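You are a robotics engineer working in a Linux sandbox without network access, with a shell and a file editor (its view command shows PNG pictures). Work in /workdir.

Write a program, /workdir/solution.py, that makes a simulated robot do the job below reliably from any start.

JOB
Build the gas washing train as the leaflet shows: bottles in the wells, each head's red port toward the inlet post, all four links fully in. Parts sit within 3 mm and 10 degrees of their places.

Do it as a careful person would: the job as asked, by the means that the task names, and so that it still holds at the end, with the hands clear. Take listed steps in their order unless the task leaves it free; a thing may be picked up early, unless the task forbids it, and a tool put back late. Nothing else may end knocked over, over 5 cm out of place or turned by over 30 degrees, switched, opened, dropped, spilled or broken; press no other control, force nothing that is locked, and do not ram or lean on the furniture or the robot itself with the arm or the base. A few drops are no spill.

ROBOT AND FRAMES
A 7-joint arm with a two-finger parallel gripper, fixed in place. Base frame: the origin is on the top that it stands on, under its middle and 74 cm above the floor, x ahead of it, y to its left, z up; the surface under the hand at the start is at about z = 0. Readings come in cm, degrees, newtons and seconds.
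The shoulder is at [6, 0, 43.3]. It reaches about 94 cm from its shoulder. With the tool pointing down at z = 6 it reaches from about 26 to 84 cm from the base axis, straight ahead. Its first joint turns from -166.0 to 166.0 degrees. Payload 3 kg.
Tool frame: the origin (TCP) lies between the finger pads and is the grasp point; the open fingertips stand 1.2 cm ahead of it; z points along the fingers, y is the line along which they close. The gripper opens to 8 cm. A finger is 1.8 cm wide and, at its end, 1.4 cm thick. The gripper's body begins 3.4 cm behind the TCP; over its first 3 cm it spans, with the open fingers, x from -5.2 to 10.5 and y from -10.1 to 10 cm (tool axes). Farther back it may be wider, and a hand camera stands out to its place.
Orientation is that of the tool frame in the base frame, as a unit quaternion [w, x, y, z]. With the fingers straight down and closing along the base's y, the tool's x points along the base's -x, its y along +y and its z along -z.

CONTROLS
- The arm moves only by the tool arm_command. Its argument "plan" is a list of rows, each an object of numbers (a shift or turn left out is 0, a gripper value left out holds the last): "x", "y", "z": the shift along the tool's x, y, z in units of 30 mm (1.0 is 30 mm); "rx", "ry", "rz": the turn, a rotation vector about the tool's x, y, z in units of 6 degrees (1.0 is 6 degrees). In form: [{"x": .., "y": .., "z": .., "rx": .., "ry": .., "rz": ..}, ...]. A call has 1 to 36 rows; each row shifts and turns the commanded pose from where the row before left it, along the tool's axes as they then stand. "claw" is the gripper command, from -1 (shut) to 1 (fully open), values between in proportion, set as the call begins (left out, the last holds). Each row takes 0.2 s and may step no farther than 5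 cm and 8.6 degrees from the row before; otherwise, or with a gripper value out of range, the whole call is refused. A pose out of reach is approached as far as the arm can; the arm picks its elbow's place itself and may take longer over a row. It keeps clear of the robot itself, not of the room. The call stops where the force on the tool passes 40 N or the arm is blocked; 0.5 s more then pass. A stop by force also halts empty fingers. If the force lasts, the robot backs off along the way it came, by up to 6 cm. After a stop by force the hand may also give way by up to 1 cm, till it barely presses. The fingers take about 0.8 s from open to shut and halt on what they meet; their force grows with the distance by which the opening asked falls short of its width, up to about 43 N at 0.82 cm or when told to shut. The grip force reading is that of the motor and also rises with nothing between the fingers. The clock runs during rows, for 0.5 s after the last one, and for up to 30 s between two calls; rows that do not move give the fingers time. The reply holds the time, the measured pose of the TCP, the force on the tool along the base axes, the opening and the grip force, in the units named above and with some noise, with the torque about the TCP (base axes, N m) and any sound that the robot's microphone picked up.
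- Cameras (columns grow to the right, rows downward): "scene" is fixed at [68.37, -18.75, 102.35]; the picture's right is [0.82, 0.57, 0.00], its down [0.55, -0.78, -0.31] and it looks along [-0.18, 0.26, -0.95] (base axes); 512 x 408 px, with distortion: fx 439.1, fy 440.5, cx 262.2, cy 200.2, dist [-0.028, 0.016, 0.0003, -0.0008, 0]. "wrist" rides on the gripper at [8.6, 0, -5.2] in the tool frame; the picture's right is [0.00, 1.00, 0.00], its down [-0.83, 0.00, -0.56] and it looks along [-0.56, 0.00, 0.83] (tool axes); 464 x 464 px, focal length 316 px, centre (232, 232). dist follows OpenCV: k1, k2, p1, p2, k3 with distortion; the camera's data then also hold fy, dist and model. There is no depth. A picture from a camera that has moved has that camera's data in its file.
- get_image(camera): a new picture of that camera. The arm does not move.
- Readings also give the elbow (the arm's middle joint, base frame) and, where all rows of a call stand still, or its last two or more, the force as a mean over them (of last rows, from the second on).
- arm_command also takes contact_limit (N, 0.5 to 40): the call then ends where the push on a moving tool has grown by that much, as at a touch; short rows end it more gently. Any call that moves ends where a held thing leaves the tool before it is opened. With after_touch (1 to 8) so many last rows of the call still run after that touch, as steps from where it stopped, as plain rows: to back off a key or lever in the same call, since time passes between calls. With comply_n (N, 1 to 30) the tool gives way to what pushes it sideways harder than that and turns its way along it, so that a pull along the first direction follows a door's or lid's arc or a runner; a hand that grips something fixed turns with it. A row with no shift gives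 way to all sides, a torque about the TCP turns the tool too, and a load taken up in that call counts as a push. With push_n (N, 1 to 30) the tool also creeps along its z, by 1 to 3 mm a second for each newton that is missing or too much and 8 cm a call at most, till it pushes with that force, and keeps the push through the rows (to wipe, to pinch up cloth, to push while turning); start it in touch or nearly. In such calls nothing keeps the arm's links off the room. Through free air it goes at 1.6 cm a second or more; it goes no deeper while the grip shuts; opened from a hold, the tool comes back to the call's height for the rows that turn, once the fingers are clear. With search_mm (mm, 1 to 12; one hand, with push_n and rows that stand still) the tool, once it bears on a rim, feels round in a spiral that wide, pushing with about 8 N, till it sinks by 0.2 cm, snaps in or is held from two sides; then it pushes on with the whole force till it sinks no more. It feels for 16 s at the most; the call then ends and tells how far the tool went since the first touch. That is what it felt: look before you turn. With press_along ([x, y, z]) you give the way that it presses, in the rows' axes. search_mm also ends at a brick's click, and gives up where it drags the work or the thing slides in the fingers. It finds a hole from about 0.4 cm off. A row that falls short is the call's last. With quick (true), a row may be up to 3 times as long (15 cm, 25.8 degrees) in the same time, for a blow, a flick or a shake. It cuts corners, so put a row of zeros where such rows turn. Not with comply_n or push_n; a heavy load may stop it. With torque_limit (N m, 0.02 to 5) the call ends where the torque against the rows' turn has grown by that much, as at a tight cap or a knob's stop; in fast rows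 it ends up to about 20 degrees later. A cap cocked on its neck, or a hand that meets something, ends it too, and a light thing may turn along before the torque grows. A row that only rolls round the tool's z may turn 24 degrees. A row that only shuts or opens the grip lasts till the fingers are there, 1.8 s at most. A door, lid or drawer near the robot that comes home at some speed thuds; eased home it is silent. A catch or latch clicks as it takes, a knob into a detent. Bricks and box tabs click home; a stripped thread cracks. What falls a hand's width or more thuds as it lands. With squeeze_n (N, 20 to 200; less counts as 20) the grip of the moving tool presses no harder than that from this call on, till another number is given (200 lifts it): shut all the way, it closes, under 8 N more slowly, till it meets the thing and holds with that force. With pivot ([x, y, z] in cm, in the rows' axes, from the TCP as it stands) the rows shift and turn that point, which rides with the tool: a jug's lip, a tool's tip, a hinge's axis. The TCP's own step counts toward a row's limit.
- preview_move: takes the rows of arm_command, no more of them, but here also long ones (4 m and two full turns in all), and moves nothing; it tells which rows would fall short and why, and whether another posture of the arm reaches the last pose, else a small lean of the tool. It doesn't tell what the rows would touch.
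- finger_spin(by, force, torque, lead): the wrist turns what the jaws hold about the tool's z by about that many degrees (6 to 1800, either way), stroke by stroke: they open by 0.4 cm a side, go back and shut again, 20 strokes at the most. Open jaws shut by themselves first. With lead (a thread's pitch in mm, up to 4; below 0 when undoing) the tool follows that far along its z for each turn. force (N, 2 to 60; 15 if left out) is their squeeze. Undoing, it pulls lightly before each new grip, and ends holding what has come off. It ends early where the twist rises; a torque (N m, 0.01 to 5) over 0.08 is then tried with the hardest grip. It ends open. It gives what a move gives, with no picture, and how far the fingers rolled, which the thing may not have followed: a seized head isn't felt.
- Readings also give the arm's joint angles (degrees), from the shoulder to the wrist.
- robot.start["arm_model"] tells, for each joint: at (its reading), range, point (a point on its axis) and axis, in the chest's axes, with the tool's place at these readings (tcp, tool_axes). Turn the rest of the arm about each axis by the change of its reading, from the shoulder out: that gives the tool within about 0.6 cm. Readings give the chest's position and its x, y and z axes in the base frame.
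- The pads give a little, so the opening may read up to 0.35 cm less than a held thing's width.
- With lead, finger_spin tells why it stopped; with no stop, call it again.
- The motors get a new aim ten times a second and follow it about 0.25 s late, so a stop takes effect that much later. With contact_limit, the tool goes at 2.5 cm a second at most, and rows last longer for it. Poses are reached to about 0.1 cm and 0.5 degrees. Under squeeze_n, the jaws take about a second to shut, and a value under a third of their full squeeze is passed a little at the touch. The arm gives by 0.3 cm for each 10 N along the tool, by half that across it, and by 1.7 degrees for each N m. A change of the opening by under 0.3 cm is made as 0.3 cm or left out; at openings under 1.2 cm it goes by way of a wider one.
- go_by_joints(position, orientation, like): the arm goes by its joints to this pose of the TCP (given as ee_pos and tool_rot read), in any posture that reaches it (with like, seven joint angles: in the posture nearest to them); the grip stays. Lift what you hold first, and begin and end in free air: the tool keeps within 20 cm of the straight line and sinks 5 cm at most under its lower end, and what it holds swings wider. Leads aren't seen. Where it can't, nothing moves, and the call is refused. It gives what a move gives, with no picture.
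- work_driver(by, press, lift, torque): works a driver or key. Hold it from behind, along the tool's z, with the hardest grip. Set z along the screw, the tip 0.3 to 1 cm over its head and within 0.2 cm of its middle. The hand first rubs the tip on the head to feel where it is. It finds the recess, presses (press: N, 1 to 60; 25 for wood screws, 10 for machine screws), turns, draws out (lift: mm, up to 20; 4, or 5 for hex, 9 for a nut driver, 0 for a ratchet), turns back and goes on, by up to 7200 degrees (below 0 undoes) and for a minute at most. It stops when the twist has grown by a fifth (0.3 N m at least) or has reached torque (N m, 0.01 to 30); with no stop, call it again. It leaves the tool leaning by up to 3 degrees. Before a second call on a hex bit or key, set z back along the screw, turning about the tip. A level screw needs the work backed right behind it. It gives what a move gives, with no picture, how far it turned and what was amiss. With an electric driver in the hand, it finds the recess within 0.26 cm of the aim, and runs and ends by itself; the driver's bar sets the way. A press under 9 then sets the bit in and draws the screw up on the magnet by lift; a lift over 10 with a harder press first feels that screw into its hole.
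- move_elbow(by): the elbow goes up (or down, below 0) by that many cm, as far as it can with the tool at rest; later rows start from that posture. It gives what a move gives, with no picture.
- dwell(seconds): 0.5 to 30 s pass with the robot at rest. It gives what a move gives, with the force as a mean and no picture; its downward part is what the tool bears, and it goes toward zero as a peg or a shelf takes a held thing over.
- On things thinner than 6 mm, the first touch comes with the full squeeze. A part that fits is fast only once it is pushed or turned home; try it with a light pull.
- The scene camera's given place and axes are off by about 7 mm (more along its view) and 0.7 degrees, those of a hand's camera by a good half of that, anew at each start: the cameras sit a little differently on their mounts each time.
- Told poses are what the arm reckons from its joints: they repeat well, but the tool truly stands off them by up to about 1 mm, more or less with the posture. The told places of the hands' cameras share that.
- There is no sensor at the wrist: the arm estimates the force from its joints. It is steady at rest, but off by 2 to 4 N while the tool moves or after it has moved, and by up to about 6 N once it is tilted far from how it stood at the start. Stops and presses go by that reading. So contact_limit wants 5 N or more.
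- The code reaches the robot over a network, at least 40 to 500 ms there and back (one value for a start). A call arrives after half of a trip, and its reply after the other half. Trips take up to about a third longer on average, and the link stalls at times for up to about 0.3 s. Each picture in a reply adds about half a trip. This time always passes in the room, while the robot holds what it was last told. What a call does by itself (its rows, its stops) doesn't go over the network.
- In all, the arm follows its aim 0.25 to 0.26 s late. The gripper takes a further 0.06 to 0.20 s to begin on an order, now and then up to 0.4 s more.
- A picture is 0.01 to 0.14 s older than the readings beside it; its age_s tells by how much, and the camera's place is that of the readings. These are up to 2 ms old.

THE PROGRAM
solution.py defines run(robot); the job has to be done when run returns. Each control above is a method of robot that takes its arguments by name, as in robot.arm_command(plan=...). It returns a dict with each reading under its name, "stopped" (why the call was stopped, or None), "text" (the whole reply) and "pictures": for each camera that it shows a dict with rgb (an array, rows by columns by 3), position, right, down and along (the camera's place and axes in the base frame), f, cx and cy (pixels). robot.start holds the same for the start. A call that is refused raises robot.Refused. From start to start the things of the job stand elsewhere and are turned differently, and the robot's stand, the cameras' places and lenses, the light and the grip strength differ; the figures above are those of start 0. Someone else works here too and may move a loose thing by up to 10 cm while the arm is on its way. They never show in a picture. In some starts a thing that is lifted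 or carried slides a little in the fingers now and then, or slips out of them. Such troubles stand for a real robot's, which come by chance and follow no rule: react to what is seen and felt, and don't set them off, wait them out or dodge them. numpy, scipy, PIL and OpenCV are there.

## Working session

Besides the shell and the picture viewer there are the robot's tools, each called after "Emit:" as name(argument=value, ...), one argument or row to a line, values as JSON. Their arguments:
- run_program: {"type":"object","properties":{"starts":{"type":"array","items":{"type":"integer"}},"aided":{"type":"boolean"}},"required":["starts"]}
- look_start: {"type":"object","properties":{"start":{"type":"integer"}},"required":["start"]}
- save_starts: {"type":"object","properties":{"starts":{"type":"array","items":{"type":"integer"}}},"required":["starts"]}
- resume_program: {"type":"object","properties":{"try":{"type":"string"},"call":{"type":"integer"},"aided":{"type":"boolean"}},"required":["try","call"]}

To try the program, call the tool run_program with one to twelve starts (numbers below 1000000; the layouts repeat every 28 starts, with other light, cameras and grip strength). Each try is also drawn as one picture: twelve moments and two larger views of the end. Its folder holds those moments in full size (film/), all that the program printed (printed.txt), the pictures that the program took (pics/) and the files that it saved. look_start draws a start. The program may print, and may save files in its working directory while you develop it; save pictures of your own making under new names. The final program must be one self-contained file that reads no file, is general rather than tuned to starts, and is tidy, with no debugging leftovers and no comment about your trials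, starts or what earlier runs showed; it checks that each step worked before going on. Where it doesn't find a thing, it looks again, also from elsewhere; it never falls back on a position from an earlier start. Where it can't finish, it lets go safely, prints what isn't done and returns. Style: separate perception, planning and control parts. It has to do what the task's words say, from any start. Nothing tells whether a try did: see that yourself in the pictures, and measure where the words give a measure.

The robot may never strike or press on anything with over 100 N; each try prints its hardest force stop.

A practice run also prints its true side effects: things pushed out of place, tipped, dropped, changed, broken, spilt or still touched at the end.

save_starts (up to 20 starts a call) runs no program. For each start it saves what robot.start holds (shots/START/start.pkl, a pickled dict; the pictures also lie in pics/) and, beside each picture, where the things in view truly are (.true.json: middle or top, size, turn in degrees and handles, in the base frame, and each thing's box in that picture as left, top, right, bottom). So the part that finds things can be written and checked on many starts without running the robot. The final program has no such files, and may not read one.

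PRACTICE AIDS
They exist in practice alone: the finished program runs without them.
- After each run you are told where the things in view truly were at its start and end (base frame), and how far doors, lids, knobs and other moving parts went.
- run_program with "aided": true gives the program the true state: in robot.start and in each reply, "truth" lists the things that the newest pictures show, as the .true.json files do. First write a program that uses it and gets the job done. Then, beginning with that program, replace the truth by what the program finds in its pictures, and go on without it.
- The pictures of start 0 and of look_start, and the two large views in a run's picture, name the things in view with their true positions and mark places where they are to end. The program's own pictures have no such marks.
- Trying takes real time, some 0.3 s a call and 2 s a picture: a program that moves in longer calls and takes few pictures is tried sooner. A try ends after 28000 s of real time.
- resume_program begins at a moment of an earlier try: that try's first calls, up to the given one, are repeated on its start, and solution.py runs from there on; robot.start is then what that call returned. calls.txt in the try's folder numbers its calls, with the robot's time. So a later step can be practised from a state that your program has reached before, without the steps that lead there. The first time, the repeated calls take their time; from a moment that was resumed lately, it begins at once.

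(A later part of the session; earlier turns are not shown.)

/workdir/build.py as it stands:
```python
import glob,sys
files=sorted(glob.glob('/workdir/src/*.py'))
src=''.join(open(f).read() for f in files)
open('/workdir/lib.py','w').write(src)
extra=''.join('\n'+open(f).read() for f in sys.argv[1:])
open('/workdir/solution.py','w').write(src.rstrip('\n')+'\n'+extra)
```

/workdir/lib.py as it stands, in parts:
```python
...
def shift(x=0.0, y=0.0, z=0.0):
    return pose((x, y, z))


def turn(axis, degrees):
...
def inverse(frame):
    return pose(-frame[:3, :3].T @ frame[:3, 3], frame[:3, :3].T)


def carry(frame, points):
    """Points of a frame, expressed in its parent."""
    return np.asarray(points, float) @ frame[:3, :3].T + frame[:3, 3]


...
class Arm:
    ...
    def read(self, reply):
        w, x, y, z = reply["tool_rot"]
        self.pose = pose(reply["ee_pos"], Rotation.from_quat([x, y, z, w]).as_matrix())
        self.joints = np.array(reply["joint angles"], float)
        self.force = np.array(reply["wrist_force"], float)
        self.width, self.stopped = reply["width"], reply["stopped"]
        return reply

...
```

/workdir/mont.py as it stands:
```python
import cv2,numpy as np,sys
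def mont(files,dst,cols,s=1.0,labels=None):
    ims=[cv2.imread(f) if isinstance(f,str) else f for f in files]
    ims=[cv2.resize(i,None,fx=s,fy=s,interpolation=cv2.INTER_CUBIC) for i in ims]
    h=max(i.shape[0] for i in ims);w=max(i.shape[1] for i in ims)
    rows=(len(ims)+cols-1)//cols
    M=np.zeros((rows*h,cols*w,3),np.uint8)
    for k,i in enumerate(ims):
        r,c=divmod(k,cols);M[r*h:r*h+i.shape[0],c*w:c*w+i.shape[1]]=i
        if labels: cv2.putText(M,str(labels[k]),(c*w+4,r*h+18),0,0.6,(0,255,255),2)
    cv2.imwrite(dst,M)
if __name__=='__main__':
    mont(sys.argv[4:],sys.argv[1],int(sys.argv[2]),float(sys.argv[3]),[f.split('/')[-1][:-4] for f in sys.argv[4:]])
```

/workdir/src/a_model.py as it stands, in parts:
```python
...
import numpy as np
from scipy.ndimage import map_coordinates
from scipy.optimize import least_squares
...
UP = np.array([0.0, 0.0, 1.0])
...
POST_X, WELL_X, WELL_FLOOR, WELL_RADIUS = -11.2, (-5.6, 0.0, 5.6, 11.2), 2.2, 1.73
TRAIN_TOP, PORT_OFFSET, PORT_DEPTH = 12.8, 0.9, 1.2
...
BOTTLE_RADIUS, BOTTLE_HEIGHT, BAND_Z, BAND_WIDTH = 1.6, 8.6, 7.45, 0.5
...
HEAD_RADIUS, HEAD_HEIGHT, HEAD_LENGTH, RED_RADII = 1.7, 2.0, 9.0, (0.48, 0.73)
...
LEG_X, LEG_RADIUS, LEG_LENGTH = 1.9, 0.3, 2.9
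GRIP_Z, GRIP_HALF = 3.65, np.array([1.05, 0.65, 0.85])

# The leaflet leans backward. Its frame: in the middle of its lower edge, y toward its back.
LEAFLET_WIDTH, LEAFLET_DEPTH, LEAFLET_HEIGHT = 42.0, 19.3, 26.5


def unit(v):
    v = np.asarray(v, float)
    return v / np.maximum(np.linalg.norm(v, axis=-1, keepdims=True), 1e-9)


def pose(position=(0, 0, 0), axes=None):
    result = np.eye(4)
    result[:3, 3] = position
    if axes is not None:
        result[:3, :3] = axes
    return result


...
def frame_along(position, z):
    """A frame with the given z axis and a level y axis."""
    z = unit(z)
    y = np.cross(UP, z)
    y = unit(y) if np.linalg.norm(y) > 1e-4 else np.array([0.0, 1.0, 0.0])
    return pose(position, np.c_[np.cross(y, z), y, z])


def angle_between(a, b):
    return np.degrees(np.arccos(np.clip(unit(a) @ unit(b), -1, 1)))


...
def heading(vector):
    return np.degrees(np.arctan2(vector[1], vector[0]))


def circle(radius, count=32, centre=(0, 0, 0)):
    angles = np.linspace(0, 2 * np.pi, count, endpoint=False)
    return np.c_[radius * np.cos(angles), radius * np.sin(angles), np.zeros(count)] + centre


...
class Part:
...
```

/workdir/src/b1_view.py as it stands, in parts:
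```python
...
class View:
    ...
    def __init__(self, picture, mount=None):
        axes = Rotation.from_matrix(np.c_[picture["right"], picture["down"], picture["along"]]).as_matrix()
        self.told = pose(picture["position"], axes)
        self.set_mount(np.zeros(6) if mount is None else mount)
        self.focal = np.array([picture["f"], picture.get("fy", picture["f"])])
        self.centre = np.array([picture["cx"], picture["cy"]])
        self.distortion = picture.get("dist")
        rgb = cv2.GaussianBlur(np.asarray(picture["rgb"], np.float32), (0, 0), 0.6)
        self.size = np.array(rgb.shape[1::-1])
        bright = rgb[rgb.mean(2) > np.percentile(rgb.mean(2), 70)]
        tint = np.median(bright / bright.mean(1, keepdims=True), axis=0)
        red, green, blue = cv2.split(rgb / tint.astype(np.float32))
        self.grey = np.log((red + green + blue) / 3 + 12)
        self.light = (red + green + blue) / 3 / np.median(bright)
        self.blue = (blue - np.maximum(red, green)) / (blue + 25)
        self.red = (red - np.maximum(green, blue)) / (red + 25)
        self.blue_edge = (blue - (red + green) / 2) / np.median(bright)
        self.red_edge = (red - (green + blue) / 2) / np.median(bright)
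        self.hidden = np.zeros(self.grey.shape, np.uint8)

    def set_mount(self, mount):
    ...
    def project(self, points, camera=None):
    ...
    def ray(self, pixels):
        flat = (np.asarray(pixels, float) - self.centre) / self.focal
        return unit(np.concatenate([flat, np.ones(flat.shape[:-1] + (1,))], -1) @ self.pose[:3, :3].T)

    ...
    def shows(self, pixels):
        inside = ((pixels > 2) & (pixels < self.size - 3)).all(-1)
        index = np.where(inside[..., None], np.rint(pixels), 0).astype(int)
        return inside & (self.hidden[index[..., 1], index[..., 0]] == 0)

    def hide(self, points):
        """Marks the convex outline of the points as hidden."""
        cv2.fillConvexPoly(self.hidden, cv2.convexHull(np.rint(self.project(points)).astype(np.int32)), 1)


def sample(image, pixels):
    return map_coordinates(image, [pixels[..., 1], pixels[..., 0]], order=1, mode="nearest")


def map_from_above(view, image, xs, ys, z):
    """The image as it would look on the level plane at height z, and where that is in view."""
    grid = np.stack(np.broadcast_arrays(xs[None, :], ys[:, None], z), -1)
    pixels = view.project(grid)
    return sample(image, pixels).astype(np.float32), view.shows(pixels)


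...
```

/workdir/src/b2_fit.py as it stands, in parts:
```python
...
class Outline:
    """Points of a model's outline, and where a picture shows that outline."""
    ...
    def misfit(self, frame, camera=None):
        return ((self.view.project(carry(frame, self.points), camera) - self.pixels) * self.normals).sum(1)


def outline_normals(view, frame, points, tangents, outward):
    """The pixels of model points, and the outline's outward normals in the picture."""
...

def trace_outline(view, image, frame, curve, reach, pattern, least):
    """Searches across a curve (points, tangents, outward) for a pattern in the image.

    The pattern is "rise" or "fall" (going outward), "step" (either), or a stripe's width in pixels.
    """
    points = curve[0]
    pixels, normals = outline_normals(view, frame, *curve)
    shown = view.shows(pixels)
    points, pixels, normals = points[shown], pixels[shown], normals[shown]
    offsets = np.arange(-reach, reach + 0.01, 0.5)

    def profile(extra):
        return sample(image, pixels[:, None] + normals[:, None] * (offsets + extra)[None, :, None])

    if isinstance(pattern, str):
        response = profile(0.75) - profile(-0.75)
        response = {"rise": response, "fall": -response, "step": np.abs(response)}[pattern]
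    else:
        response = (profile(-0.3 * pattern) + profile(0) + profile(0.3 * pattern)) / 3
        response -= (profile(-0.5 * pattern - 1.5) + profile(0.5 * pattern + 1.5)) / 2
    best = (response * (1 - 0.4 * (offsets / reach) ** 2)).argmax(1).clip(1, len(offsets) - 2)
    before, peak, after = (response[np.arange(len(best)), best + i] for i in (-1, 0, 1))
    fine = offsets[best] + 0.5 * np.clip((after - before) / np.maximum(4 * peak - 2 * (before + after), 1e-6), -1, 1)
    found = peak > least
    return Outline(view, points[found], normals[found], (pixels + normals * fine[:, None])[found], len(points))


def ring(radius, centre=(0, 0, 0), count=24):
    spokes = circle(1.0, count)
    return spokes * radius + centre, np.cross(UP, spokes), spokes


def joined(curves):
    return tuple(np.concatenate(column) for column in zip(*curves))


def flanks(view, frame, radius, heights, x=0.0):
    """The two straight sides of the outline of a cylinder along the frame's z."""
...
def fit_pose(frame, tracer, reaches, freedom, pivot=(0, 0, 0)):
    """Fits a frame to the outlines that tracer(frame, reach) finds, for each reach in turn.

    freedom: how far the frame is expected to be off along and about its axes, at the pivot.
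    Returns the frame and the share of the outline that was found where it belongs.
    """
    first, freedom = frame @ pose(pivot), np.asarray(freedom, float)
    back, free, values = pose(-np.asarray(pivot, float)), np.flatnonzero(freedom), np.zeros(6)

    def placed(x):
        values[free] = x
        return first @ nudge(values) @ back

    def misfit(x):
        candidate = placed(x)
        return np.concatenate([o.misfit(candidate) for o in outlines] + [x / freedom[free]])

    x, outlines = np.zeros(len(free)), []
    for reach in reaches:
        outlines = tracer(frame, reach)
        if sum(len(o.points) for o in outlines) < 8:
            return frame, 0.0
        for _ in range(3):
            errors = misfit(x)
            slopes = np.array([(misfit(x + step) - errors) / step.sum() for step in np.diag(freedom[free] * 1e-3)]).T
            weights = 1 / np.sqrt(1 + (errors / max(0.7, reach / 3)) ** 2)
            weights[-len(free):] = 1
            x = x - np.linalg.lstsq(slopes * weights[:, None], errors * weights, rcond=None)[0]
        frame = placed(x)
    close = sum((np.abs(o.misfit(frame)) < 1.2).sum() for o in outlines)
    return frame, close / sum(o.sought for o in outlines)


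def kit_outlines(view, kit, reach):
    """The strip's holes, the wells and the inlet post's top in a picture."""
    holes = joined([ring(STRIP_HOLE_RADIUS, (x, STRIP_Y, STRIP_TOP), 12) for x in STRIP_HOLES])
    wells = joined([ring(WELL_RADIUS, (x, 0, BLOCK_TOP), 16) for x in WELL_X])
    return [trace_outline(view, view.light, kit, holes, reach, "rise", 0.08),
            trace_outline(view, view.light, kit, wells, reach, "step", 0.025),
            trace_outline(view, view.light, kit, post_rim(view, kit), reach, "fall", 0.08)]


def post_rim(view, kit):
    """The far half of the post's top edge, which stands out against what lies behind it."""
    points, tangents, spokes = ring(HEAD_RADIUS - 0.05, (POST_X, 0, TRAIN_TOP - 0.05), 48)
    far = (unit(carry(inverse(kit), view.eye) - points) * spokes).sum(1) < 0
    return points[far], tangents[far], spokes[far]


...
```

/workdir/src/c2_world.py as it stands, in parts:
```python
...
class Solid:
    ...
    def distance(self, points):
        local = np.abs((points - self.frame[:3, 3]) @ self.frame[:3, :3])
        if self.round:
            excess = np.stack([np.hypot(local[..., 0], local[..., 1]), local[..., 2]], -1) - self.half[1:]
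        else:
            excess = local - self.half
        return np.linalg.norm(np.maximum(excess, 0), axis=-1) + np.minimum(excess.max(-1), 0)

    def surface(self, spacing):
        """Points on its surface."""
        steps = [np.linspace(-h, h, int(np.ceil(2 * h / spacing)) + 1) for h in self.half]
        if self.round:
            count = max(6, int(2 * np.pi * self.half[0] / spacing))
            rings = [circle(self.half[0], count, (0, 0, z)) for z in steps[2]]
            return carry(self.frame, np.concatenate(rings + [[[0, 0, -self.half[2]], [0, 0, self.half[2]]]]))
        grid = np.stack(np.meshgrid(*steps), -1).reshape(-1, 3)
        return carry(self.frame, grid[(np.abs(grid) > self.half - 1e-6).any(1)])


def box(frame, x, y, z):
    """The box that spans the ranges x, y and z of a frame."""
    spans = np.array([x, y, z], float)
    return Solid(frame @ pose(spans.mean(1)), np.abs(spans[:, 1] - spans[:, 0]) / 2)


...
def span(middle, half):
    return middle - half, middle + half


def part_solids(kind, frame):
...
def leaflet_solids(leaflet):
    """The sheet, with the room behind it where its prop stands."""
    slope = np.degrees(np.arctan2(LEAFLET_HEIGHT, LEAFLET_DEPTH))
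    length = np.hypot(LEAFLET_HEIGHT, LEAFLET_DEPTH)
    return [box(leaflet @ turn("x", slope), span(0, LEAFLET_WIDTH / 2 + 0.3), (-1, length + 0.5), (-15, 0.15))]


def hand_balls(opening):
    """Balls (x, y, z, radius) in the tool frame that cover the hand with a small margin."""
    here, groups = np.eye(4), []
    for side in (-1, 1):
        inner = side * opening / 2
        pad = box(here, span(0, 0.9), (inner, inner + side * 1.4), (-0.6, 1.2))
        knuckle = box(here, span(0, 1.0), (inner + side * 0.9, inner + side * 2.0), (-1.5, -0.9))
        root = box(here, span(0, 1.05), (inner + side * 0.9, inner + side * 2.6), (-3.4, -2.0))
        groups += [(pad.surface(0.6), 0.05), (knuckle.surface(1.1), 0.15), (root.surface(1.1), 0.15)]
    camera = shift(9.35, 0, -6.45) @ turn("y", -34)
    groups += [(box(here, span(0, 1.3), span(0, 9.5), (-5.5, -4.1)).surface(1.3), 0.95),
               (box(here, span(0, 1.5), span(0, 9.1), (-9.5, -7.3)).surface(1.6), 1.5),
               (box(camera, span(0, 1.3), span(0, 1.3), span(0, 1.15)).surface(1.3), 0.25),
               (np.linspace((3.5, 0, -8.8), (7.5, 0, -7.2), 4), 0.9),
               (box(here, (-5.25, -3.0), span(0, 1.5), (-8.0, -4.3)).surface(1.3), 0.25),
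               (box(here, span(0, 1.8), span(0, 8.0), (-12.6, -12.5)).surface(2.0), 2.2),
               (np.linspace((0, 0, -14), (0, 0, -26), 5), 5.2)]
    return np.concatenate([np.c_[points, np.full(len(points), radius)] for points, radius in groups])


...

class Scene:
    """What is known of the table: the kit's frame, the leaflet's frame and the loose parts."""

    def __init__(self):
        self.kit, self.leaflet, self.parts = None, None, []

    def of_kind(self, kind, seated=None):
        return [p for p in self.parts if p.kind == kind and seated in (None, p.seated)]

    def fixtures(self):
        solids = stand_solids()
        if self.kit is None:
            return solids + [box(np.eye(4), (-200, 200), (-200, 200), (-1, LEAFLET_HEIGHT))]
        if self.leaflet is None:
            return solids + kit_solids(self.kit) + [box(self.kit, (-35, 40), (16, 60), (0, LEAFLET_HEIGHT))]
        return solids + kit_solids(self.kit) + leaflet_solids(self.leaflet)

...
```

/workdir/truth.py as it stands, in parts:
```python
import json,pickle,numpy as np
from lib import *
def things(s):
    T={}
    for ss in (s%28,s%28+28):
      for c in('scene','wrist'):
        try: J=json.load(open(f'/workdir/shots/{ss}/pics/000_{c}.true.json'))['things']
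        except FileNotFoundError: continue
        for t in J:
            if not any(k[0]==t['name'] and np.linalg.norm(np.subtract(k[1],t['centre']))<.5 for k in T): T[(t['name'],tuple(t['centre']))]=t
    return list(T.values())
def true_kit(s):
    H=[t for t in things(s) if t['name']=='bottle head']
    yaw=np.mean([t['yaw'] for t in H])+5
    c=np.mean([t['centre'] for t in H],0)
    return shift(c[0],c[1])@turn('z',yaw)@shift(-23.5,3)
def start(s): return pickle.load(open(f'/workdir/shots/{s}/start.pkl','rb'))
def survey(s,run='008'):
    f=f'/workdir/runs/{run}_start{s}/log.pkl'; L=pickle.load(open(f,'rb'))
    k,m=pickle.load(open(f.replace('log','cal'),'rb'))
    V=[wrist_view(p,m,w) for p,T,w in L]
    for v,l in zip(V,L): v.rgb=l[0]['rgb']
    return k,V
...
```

View /workdir/v/a.png

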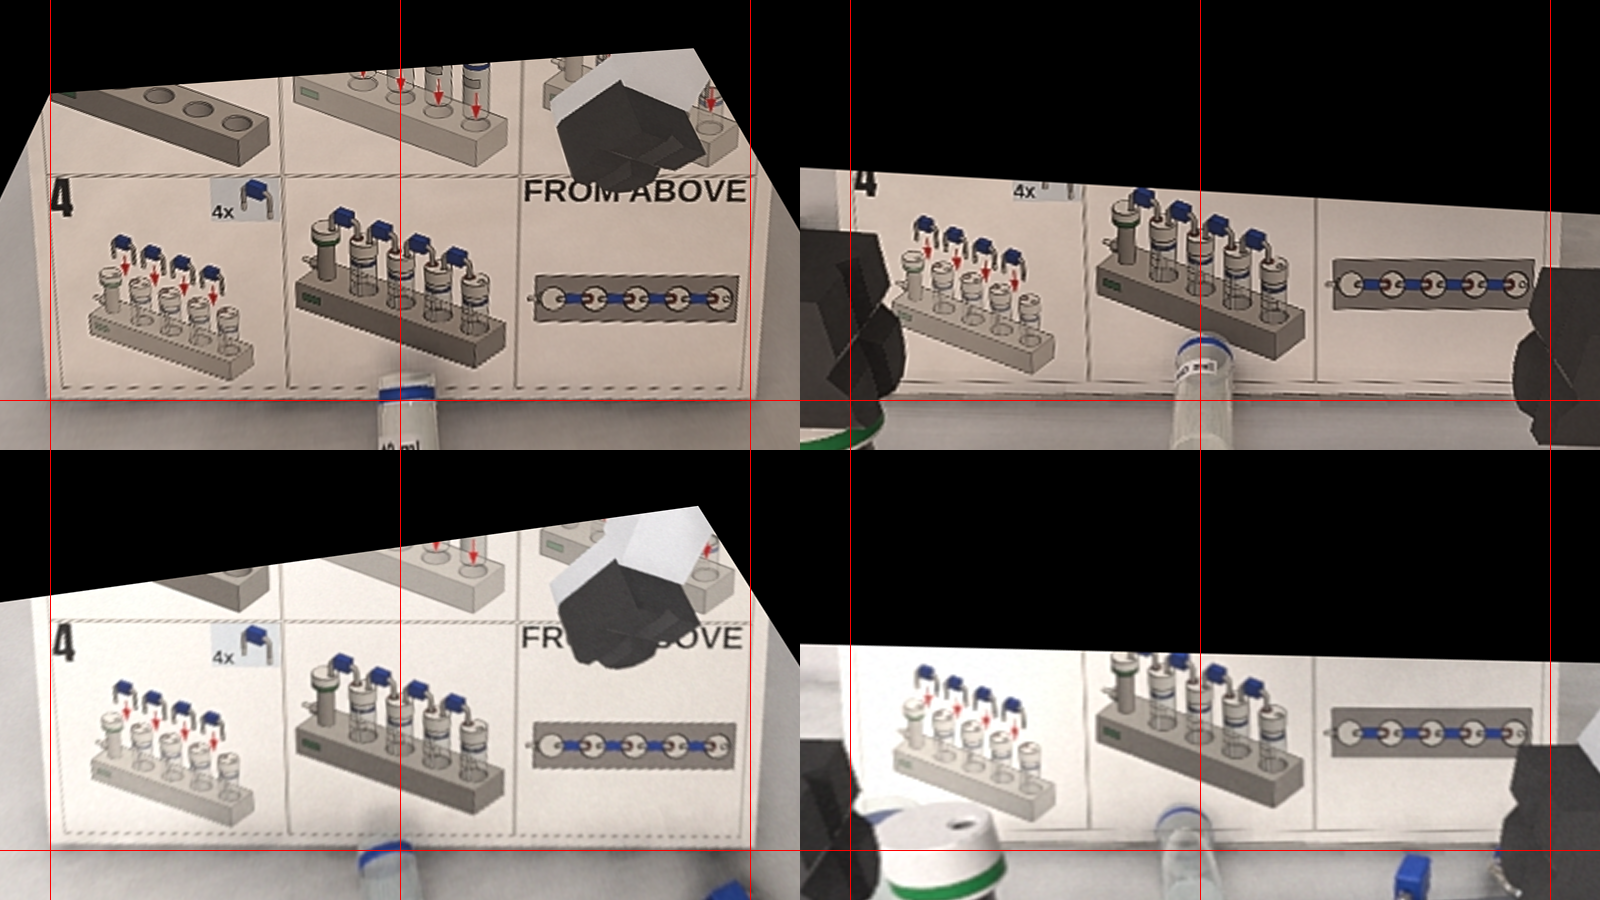

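```bash
cd /workdir && cat > t3.py <<'E'
from truth import *
from mont import mont
from scipy.optimize import minimize
ims=[]
for s in (1,24,6,7,9,20,23):
    k,V=survey(s)
    t=[t for t in things(s) if 'leaflet' in t['name']][0]
    F=shift(t['centre'][0],t['centre'][1])@turn('z',t['yaw'])@shift(y=-19.3/2)
    u,w=np.meshgrid(np.arange(-20,20,.25),np.arange(2,16,.25)); G=np.stack([u,w,0*u],-1)
    H=[cv2.GaussianBlur(v.grey,(0,0),1.5)-cv2.GaussianBlur(v.grey,(0,0),6) for v in V]
    def cost(x):
        pts=carry(F@shift(y=x[0])@turn('z',x[2])@turn('x',x[1]),G)
        I=[];M=[]
        for v,h in zip(V,H):
            px=v.project(pts); m=v.shows(px); I.append(sample(h,px)*m); M.append(m)
        I=np.array(I); return -((I.sum(0)**2-(I**2).sum(0)).sum())
    r=minimize(cost,[0,62,0],method='Nelder-Mead',options=dict(initial_simplex=[[0,62,0],[.4,62,0],[0,64,0],[0,62,1]],xatol=.02,fatol=.1))
    print(s,r.x,r.fun, (inverse(k)@F)[:3,3])
    if s in(1,24):
        P=F@shift(y=r.x[0])@turn('z',r.x[2])@turn('x',r.x[1])
        u,w=np.meshgrid(np.arange(-24,24,.05),np.arange(20,-2,-.05)); pts=carry(P,np.stack([u,w,0*u],-1)); A=[]
        for v in V:
            px=v.project(pts); A.append(np.where(v.shows(px),sample(v.light,px),np.nan))
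        ims.append(cv2.cvtColor(np.nan_to_num(np.nanmedian(A,0)*200).clip(0,255).astype(np.uint8),cv2.COLOR_GRAY2BGR))
mont(ims,'v/a.png',2,1.0,None)
E
python3 t3.py 2>&1 | grep -v -i warn
```

```text
  ims.append(cv2.cvtColor(np.nan_to_num(np.nanmedian(A,0)*200).clip(0,255).astype(np.uint8),cv2.COLOR_GRAY2BGR))
1 [-0.08 61.73 -0.14] -551.41357421875 [-1.27 19.67  0.01]
24 [-0.29 59.85 -0.53] -387.2565612792969 [-5.38 20.27  0.02]
6 [-0.09 60.86  0.12] -509.51220703125 [11.05 15.86 -0.  ]
7 [ 0.05 61.67 -0.49] -875.0941162109375 [-2.58 18.3  -0.  ]
9 [-0.34 60.38 -0.5 ] -652.5847778320312 [-7.11 18.89 -0.05]
20 [ 0.06 61.33  0.2 ] -505.8526611328125 [-5.23 19.87 -0.04]
23 [-0.24 60.77 -0.32] -611.689453125 [-0.38 19.41  0.02]
```

View /workdir/v/a.png

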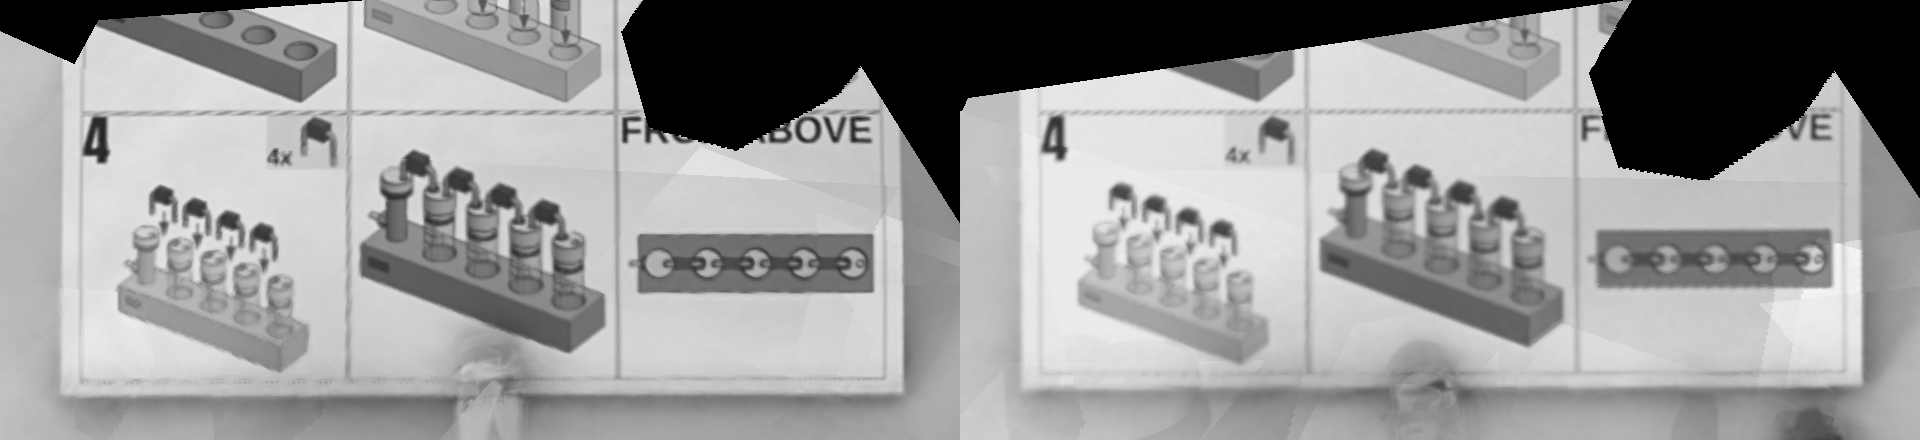

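```bash
cd /workdir && python3 - <<'E'
s=open('src/a_model.py').read()
s=s.replace('''LEAFLET_WIDTH, LEAFLET_DEPTH, LEAFLET_HEIGHT = 42.0, 19.3, 26.5
''','''LEAFLET_WIDTH, LEAFLET_LENGTH, LEAFLET_SLOPE, LEAFLET_HEIGHT = 42.0, 29.7, 62.0, 26.5
LEAFLET_PRINTS = ((-15.9, 10.25), (-14.2, 9.65), (-12.5, 8.95), (-10.85, 8.35), (-8.15, 13.6), (-3.15, 11.9),
                  (-1.0, 11.0), (1.15, 10.2), (3.3, 9.4), (10.2, 6.85), (12.6, 6.85), (15.0, 6.85), (17.4, 6.85))
''')
open('src/a_model.py','w').write(s)
w=open('src/c2_world.py').read()
i=w.index('def hand_balls'); j=w.index('class Scene')
solids,hand,scene=w[:i],w[i:j],w[j:]
solids=solids.replace('''    slope = np.degrees(np.arctan2(LEAFLET_HEIGHT, LEAFLET_DEPTH))
    length = np.hypot(LEAFLET_HEIGHT, LEAFLET_DEPTH)
    return [box(leaflet @ turn("x", slope), span(0, LEAFLET_WIDTH / 2 + 0.3), (-1, length + 0.5), (-15, 0.15))]''','''    sheet = leaflet @ turn("x", LEAFLET_SLOPE)
    return [box(sheet, span(0, LEAFLET_WIDTH / 2 + 0.3), (-8, LEAFLET_LENGTH + 0.5), (-17, 0.1))]''')
solids=solids.replace('''    def surface(self''','''    def hides(self, eye, points):
        """Which points it hides from the eye."""
        half = self.half * ([0.9, 0.9, 1] if self.round else 1) - 0.08
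        start = (eye - self.frame[:3, 3]) @ self.frame[:3, :3]
        way = (points - eye) @ self.frame[:3, :3] + 1e-9
        first, second = (-half - start) / way, (half - start) / way
        enter, leave = np.minimum(first, second).max(-1), np.maximum(first, second).min(-1)
        return (enter < leave) & (enter > 0) & (enter < 1 - 0.3 / np.linalg.norm(way, axis=-1))

    def surface(self''')
open('src/a2_solids.py','w').write(solids+scene.rstrip('\n')+'\n\n\n')
open('src/c2_world.py','w').write(hand)
import os; os.rename('src/a_model.py','src/a1_model.py')

s=open('src/b1_view.py').read()
s=s.replace('''        self.hidden = np.zeros(self.grey.shape, np.uint8)
''','''        self.busy = np.clip(np.hypot(*np.gradient(self.grey)), 0, 0.08) / 0.08
        self.hidden = np.zeros(self.grey.shape, np.uint8)
''')
s=s.replace('''    def hide(self''','''    def sees(self, points, solids):
        """Which points are in the picture with nothing in front of them."""
        result = self.shows(self.project(points))
        for solid in solids:
            result &= ~solid.hides(self.eye, points)
        return result

    def hide(self''')
s=s.replace('''def map_from_above''','''def evidence(views, images, frames, points):
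    """For each frame, the mean of the images at its points, summed over the views."""
    placed = np.asarray(points, float) @ frames[:, :3, :3].transpose(0, 2, 1) + frames[:, None, :3, 3]
    total = np.zeros(len(frames))
    for view, image in zip(views, images):
        pixels = view.project(placed)
        total += (sample(image, pixels) * view.shows(pixels)).mean(1)
    return total


def frames_around(frame, xs, ys, yaws):
    shifts = np.array([shift(x, y) for x in xs for y in ys])
    return (frame @ shifts[:, None] @ np.array([turn("z", yaw) for yaw in yaws])).reshape(-1, 4, 4)


def spread(image, pixels):
    """The image's bright spots, widened for a coarse search."""
    return cv2.GaussianBlur(cv2.dilate(image, np.ones((3, 3))), (0, 0), pixels)


def find_leaflet(views, kit):
    """The leaflet's frame from the blue links printed on it, or None."""
    prints = carry(turn("x", LEAFLET_SLOPE), np.c_[LEAFLET_PRINTS, np.zeros(len(LEAFLET_PRINTS))])
    frame = kit @ shift(3, 20)
    views = [v for v in views if v.shows(v.project(carry(frame, prints))).any()]
    for extent, step, blur in (((20, 12, 30), (0.7, 0.6, 2.5), 3.0), ((1.2, 1, 4), (0.15, 0.1, 0.5), 1.5)):
        frames = frames_around(frame, *(np.arange(-e, e + 0.01, s) for e, s in zip(extent, step)))
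        score = evidence(views, [spread(np.clip(v.blue * 5 - 0.4, 0, 1), blur) for v in views], frames, prints)
        frame = frames[score.argmax()]
    return frame if score.max() > 0.8 else None


def map_from_above''')
open('src/b1_view.py','w').write(s)

s=open('src/b2_fit.py').read()
i=s.index('def trace_outline'); j=s.index('def ring(')
s=s[:i]+'''def trace_outline(view, image, frame, curve, reach, pattern, least, solids=()):
    """Searches across a curve (points, tangents, outward) for a pattern in the image.

    The pattern is "rise" or "fall" (going outward), "step" (either), or a stripe's width in pixels.
    """
    shown = view.sees(carry(frame, curve[0]), solids)
    points = curve[0][shown]
    pixels, normals = outline_normals(view, frame, *(column[shown] for column in curve))
    if isinstance(pattern, str):
        kernel = np.array([-0.5, -0.5, 0, 0.5, 0.5]) * (-1 if pattern == "fall" else 1)
    else:
        inner, outer = 2 * int(max(pattern, 2)) + 1, 4 + int(pattern / 3)
        kernel = np.r_[np.full(outer, -0.5 / outer), np.full(inner, 1 / inner), np.full(outer, -0.5 / outer)]
    steps, rim = int(2 * reach), len(kernel) // 2
    offsets = np.arange(-steps - rim, steps + rim + 1) / 2
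    profile = sample(image, pixels[:, None] + normals[:, None] * offsets[None, :, None])
    response, offsets = correlate1d(profile, kernel, axis=1)[:, rim:-rim], offsets[rim:-rim]
    if pattern == "step":
        response = np.abs(response)
    best = (response * (1 - 0.4 * (offsets / reach) ** 2)).argmax(1).clip(1, len(offsets) - 2)
    before, peak, after = (response[np.arange(len(best)), best + i] for i in (-1, 0, 1))
    fine = offsets[best] + 0.5 * np.clip((after - before) / np.maximum(4 * peak - 2 * (before + after), 1e-6), -1, 1)
    found = peak > least
    return Outline(view, points[found], normals[found], (pixels + normals * fine[:, None])[found], len(points))


'''+s[j:]
open('src/b2_fit.py','w').write(s)
s=open('src/a1_model.py').read()
s=s.replace('import map_coordinates','import correlate1d, map_coordinates')
open('src/a1_model.py','w').write(s)
E
cat > src/b3_parts.py <<'E'


def grip_outline(view, frame):
    """The edges of a link's blue grip that form its outline in a view."""
    eye, core = carry(inverse(frame), view.eye) - GRIP_Z * UP, GRIP_HALF - GRIP_ROUNDING
    curves = []
    for along, (a, b) in enumerate(((1, 2), (2, 0), (0, 1))):
        for side_a, side_b in itertools.product((-1, 1), repeat=2):
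            if (side_a * eye[a] > core[a]) != (side_b * eye[b] > core[b]):
                points, tangents = np.zeros((5, 3)), np.tile(np.eye(3)[along], (5, 1))
                points[:, along] = np.linspace(-0.85, 0.85, 5) * core[along]
                points[:, a], points[:, b] = side_a * core[a], side_b * core[b]
                out = unit(np.cross(tangents, eye - points))
                out *= np.sign((out * points).sum(1, keepdims=True))
                curves.append((points + GRIP_ROUNDING * out + GRIP_Z * UP, tangents, out))
    return joined(curves)


def leg_lines(view, frame):
    """The middle lines of a link's legs."""
    points = np.array([(x, 0, z) for x in (-LEG_X, LEG_X) for z in np.linspace(0.4, LEG_LENGTH - 0.3, 4)])
    return points, np.tile(UP, (len(points), 1)), unit(np.cross(UP, carry(inverse(frame), view.eye) - points))


def band_line(view, frame):
    """The middle line of a bottle's blue band, without the stretches where it folds over in the view."""
    points, tangents, spokes = ring(BOTTLE_RADIUS, (0, 0, BAND_Z), 24)
    sight = unit(carry(inverse(frame), view.eye) - points)
    plain = np.abs((sight * spokes).sum(1)) > 0.2
    return points[plain], tangents[plain], unit(np.cross(tangents, sight))[plain]


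def side_on(view, frame, least):
    """Whether a view looks across the frame's z axis, by at least that angle."""
    return least < angle_between(view.eye - frame[:3, 3], frame[:3, 2]) < 180 - least


def part_outlines(kind, view, frame, reach, solids):
    """What a view shows of a part: the outline of its coloured mark first, then its other lines."""
    scale = view.scale(Part(kind, frame).mark)
    reach = max(2.0, reach * scale)

    def trace(image, curve, pattern, least, hiding=()):
        return trace_outline(view, image, frame, curve, reach, pattern, least, [*solids, *hiding])

    if kind == "link":
        outlines = [trace(view.blue_edge, grip_outline(view, frame), "fall", 0.025)]
        if side_on(view, frame, 25):
            grip = part_solids(kind, frame)[-1:]
            outlines.append(trace(view.busy, leg_lines(view, frame), 2 * LEG_RADIUS * scale + 1, 0.12, grip))
    elif kind == "bottle":
        lean = np.sin(np.radians(angle_between(view.eye - carry(frame, BAND_Z * UP), frame[:3, 2])))
        outlines = [trace(view.blue_edge, band_line(view, frame), 0.8 * BAND_WIDTH * scale * lean, 0.012)]
        if side_on(view, frame, 30):
            sides = flanks(view, frame, BOTTLE_RADIUS, np.linspace(0.6, BAND_Z - 1.2, 7))
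            outlines.append(trace(view.light, sides, "step", 0.015))
    else:
        if angle_between(view.eye - frame[:3, 3], frame[:3, 2]) > 70:
            return []
        outlines = [trace(view.red_edge, ring(RED_RADII[1], (-PORT_OFFSET, 0, 0), 20), "fall", 0.03),
                    trace(view.light, ring(RED_RADII[0], (PORT_OFFSET, 0, 0), 14), "rise", 0.04),
                    trace(view.light, top_rim(view, frame, (0, 0, 0)), "fall", 0.04)]
    return outlines


def fit_part(kind, views, frame, solids, freedom=(1, 1, 1, 20, 20, 20), reaches=(0.5, 0.25, 0.12)):
    """Fits a part's pose to the views. Returns it with the share of its mark that is where it belongs."""
    middle = Part(kind, np.eye(4)).mark
    views = [v for v in views if v.shows(v.project(carry(frame, middle)))]
    freedom = np.multiply(freedom, [1, 1, 1, 1, 1, kind != "bottle"])

    def tracer(guess, reach):
        return [o for view in views for o in part_outlines(kind, view, guess, reach, solids)]

    frame = fit_pose(frame, tracer, reaches, freedom, middle)
    return frame, agreement(kind, views, frame, solids)


def agreement(kind, views, frame, solids):
    """The shares of a part's mark and of its other lines that the views show where they belong."""
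    close, sought = np.zeros(2), np.zeros(2)
    for view in views:
        allowed = 0.7 + 0.04 * view.scale(Part(kind, frame).mark)
        for index, outline in enumerate(part_outlines(kind, view, frame, 0.25, solids)):
            close[min(index, 1)] += (np.abs(outline.misfit(frame)) < allowed).sum()
            sought[min(index, 1)] += outline.sought
    return close / (sought + 4)


def directions(count):
    """Unit vectors spread evenly over the sphere."""
    z = np.linspace(1, -1, count)
    around = np.arange(count) * np.pi * (3 - np.sqrt(5))
    return np.c_[np.sqrt(1 - z * z) * np.cos(around), np.sqrt(1 - z * z) * np.sin(around), z]


def sunk(kind, frames, solids):
    """How deep a part would stick in the solids, for each frame."""
    points = np.concatenate([s.surface(3.0) for s in part_solids(kind, np.eye(4))])
    placed = points @ frames[:, :3, :3].transpose(0, 2, 1) + frames[:, None, :3, 3]
    return np.maximum(0, -np.min([s.distance(placed).min(1) for s in solids], axis=0))


def leaders(frames, scores, count, apart):
    """The best frames whose z axes are that many degrees apart."""
    kept = []
    for frame in frames[np.argsort(-scores)[:200]]:
        if len(kept) < count and all(angle_between(frame[:3, 2], other[:3, 2]) > apart for other in kept):
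            kept.append(frame)
    return kept


def guess_link(views, point, solids):
    """Likely poses of a link whose grip is at the point."""
    spins = np.array([turn("z", yaw) @ shift(z=-GRIP_Z) for yaw in range(0, 180, 15)])
    frames = (np.array([frame_along(point, z) for z in directions(260)])[:, None] @ spins).reshape(-1, 4, 4)
    frames = frames[sunk("link", frames, solids) < 0.7]
    if not len(frames):
        return []
    corners = np.array(list(itertools.product((-0.9, 0.9), repeat=3))) * GRIP_HALF + GRIP_Z * UP
    tube = [(x, 0, z) for x in (-LEG_X, LEG_X) for z in (0.3, 1.1, 1.9, 2.7, 3.3)]
    blue = [np.clip(v.blue * 5 - 0.4, 0, 1) for v in views]
    metal = [cv2.GaussianBlur(v.busy * (1 - spread(b, 1.0)), (0, 0), 0.2 * v.scale(point)) for v, b in zip(views, blue)]
    return leaders(frames, evidence(views, blue, frames, corners) + evidence(views, metal, frames, tube), 4, 35)


def guess_bottle(views, point, solids):
    """Likely poses of a bottle whose band is near the point."""
    steps = np.array([pose(step) for step in itertools.product((-0.7, -0.35, 0, 0.35, 0.7), repeat=3)])
    axes = np.array([frame_along((0, 0, 0), z) for z in directions(200)[:110]])
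    frames = (pose(point) @ steps[:, None] @ axes).reshape(-1, 4, 4)
    blue = [spread(np.clip(v.blue * 6 - 0.3, 0, 1), 0.1 * v.scale(point)) for v in views]
    best = frames[evidence(views, blue, frames, circle(BOTTLE_RADIUS, 12)).argmax()]
    both = np.array([best @ turn("x", flip) @ shift(z=-BAND_Z) for flip in (0, 180)])
    return list(both[(sunk("bottle", both, solids) < 2.5) & (both[:, 2, 2] > -0.6)])


def blue_spots(view):
    """Direction, length and thickness (in radians) of each blue patch in a view."""
    mask = ((view.blue > 0.11) & (view.hidden == 0)).astype(np.uint8)
    spots = []
    for contour in cv2.findContours(cv2.dilate(mask, np.ones((3, 3))), cv2.RETR_EXTERNAL, cv2.CHAIN_APPROX_NONE)[0]:
        middle, sides, _ = cv2.minAreaRect(contour)
        if max(sides) > 9:
            spots.append((view.ray(middle), (max(sides) - 2) / view.focal[0], (min(sides) - 2) / view.focal[0]))
    return spots


def blue_places(views, solids):
    """Points in the room where blue patches of several views meet, the best supported first."""
    spots = [(index, view.eye, *spot) for index, view in enumerate(views) for spot in blue_spots(view)]
    if len(spots) < 2:
        return []
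    owner, eyes, rays, lengths, _ = (np.array(column) for column in zip(*spots))
    a, b = np.nonzero((owner[:, None] < owner) & (rays @ rays.T < np.cos(np.radians(7))))
    cosine, base = (rays[a] * rays[b]).sum(1), eyes[b] - eyes[a]
    along_a, along_b = (base * rays[a]).sum(1), (base * rays[b]).sum(1)
    depth_a, depth_b = np.array([along_a - cosine * along_b, cosine * along_a - along_b]) / (1 - cosine ** 2)
    near_a, near_b = eyes[a] + rays[a] * depth_a[:, None], eyes[b] + rays[b] * depth_b[:, None]
    sizes = np.array([lengths[a] * depth_a, lengths[b] * depth_b])
    points = (near_a + near_b) / 2
    plausible = ((np.linalg.norm(near_a - near_b, axis=1) < 0.9) & (sizes.min(0) > 1.5) & (sizes.max(0) < 5)
                 & (points[:, 2] < TRAIN_TOP + 6) & (np.min([s.distance(points) for s in solids], axis=0) > 0.35))
    points = points[plausible]
    misses = np.linalg.norm(np.cross(points[:, None] - eyes, rays), axis=2)
    support = sum(np.clip(1.2 - misses[:, owner == index].min(1), 0, 1) for index in set(owner))
    places = []
    for point in points[np.argsort(-support)]:
        if all(np.linalg.norm(point - other) > 1.0 for other in places):
            places.append(point)
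    return places


def identify(views, point, solids, kinds=("link", "bottle")):
    """The part that best explains the blue at a point, or None."""
    views = [v for v in views if v.sees(point, solids)]
    blue = np.array([sample(v.blue, v.project(point + circle(0.3, 6))).mean() > 0.15 for v in views])
    nearby = [s for s in solids if s.distance(point) < 20]
    best, best_score = None, 0.0
    for kind in kinds if len(views) > 1 else ():
        if kind == "link" and blue.mean() < 0.5:
            continue
        for guess in (guess_link if kind == "link" else guess_bottle)(views, point, nearby):
            frame, (mark, lines) = fit_part(kind, views, guess, nearby)
            score = mark + 0.5 * lines - max(0, sunk(kind, frame[None], nearby)[0] - 0.3)
            if mark > 0.4 and score > best_score:
                best, best_score = Part(kind, frame), score
                best.dbg = (mark, lines, len(views))
    return best, best_score
E
python3 - <<'E'
s=open('/workdir/src/b2_fit.py').read()
s=s.replace('''    Returns the frame and the share of the outline that was found where it belongs.
''','').replace('            return frame, 0.0\n','            break\n')
s=s.replace('''    close = sum((np.abs(o.misfit(frame)) < 1.2).sum() for o in outlines)
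    return frame, close / sum(o.sought for o in outlines)
''','    return frame\n')
s=s.replace('post_rim(view, kit), reach','top_rim(view, kit, (POST_X, 0, TRAIN_TOP)), reach')
s=s.replace('''def post_rim(view, kit):
    """The far half of the post's top edge, which stands out against what lies behind it."""
    points, tangents, spokes = ring(HEAD_RADIUS - 0.05, (POST_X, 0, TRAIN_TOP - 0.05), 48)
    far = (unit(carry(inverse(kit), view.eye) - points) * spokes).sum(1) < 0''','''def top_rim(view, frame, centre):
    """The far half of a head's top edge, which stands out against what lies behind it."""
    points, tangents, spokes = ring(HEAD_RADIUS - 0.02, centre - 0.04 * UP, 36)
    far = (unit(carry(inverse(frame), view.eye) - points) * spokes).sum(1) < 0''')
open('/workdir/src/b2_fit.py','w').write(s)
s=open('/workdir/src/a1_model.py').read()
s=s.replace("GRIP_Z, GRIP_HALF = 3.65, np.array([1.05, 0.65, 0.85])","GRIP_Z, GRIP_HALF, GRIP_ROUNDING = 3.65, np.array([1.05, 0.65, 0.85]), 0.12")
open('/workdir/src/a1_model.py','w').write(s)
E
python3 build.py
cat > t4.py <<'E'
from truth import *
import time,sys
NAMES={'link':'tube link','bottle':'gas washing bottle','head':'bottle head'}
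MID={'link':2.25,'bottle':4.3,'head':-4.5}
def report(s,p):
    c=carry(p.pose,[0,0,MID[p.kind]])
    T=[t for t in things(s) if t['name']==NAMES[p.kind]]
    t=min(T,key=lambda t:np.linalg.norm(c-t['centre']))
    return f"{p.kind} c{c} err{c-t['centre']} tilt {p.tilt:.0f}/{t['tilt']}"
if __name__=='__main__':
  for s in map(int,sys.argv[1:]):
    k,V=survey(s); sc=Scene(); sc.kit=k; t0=time.time()
    sc.leaflet=find_leaflet(V,k)
    t=[t for t in things(s) if 'leaflet' in t['name']]
    if t and sc.leaflet is not None:
        t=t[0]; F=shift(t['centre'][0],t['centre'][1])@turn('z',t['yaw'])@shift(y=-19.3/2); d=inverse(F)@sc.leaflet
        print(s,'leaflet',d[:3,3],round(heading(d[:3,0]),1),round(time.time()-t0,1))
    else: print(s,'leaflet',sc.leaflet is not None)
    S=sc.fixtures(); P=blue_places(V,S); parts=[]
    for p in P:
        if any(np.linalg.norm(p-q.mark)<2 for q in parts): continue
        q,score=identify(V,p,S)
        if q: parts.append(q); print('  ',report(s,q),round(score,2),np.array(q.dbg))
    print(len(P),round(time.time()-t0,1)); pickle.dump((sc.leaflet,parts),open(f'runs/008_start{s}/parts.pkl','wb'))
E
python3 t4.py 1 13
```

```text
1 leaflet [-0.07 -0.06 -0.01] -0.1 0.5
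   link c[46.13  5.77  3.24] err[ 0.03 -0.13 -0.06] tilt 1/0 1.24 [0.9  0.68 8.  ]
   link c[54.66  4.99  3.2 ] err[ 0.06 -0.11 -0.1 ] tilt 1/0 1.23 [0.86 0.75 6.  ]
   link c[32.51 20.86  3.22] err[-0.09 -0.04 -0.08] tilt 2/0 1.27 [0.87 0.8  5.  ]
   bottle c[53.79 29.67  2.03] err[ 0.09  0.37 -0.27] tilt 74/80 0.62 [0.62 0.81 4.  ]
   link c[87.38 14.35  0.81] err[ 0.08 -0.15 -0.09] tilt 92/90 1.15 [0.85 0.61 3.  ]
   bottle c[10.86 19.51  2.25] err[-7.24 -0.49  0.65] tilt 115/90 0.02 [0.56 0.3  2.  ]
19 3.7
13 leaflet True
   link c[63.09  0.51  3.16] err[ 0.09  0.01 -0.14] tilt 1/0 1.23 [0.88 0.7  8.  ]
   link c[55.13  1.1   3.15] err[ 0.13  0.1  -0.15] tilt 1/0 1.17 [0.92 0.5  7.  ]
   link c[72.03 -0.34  3.22] err[ 0.03 -0.04 -0.08] tilt 3/0 1.07 [0.9  0.33 4.  ]
   bottle c[48.44 16.89  5.49] err[ 0.14 -0.01  0.19] tilt 1/0 1.27 [0.93 0.67 4.  ]
   link c[84.54 14.63  2.1 ] err[0.14 0.03 0.4 ] tilt 108/90 1.02 [0.92 0.46 3.  ]
   link c[84.53 14.63  1.95] err[0.13 0.03 0.25] tilt 90/90 1.12 [0.87 0.5  3.  ]
   bottle c[32.99 16.62  5.46] err[0.19 0.02 0.16] tilt 1/0 1.22 [0.91 0.61 4.  ]
23 4.3
```

```bash
cd /workdir && cat > t3.py <<'E'
from truth import *
from mont import mont
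ims=[]
for s in (1,13):
    k,V=survey(s)
    for t in things(s):
        if t['name']!='gas washing bottle': continue
        row=[]
        for v in V:
            c=np.array(t['centre'])+(UP*3 if t['tilt']==0 else 0)
            if v.shows(v.project(c)) and len(row)<5:
                p=v.project(c); sc=v.scale(c); M=np.array([[sc/18,0,p[0]-80*sc/18],[0,sc/18,p[1]-80*sc/18]])
                a=cv2.warpAffine(v.rgb[...,::-1].copy(),M,(160,160),flags=cv2.WARP_INVERSE_MAP|cv2.INTER_CUBIC)
                b=cv2.warpAffine(v.blue,M,(160,160),flags=cv2.WARP_INVERSE_MAP|cv2.INTER_CUBIC)
                g=np.clip(b*600+60,0,255).astype(np.uint8); g=np.dstack([g,g,np.where(b>.11,255,g)]).astype(np.uint8)
                row.append(np.hstack([a,g]))
        ims+=row+[np.zeros((160,320,3),np.uint8)]*(5-len(row))
mont(ims,'v/a.png',5,1.0,None)
E
python3 t3.py && echo ok
```

```text
ok
```

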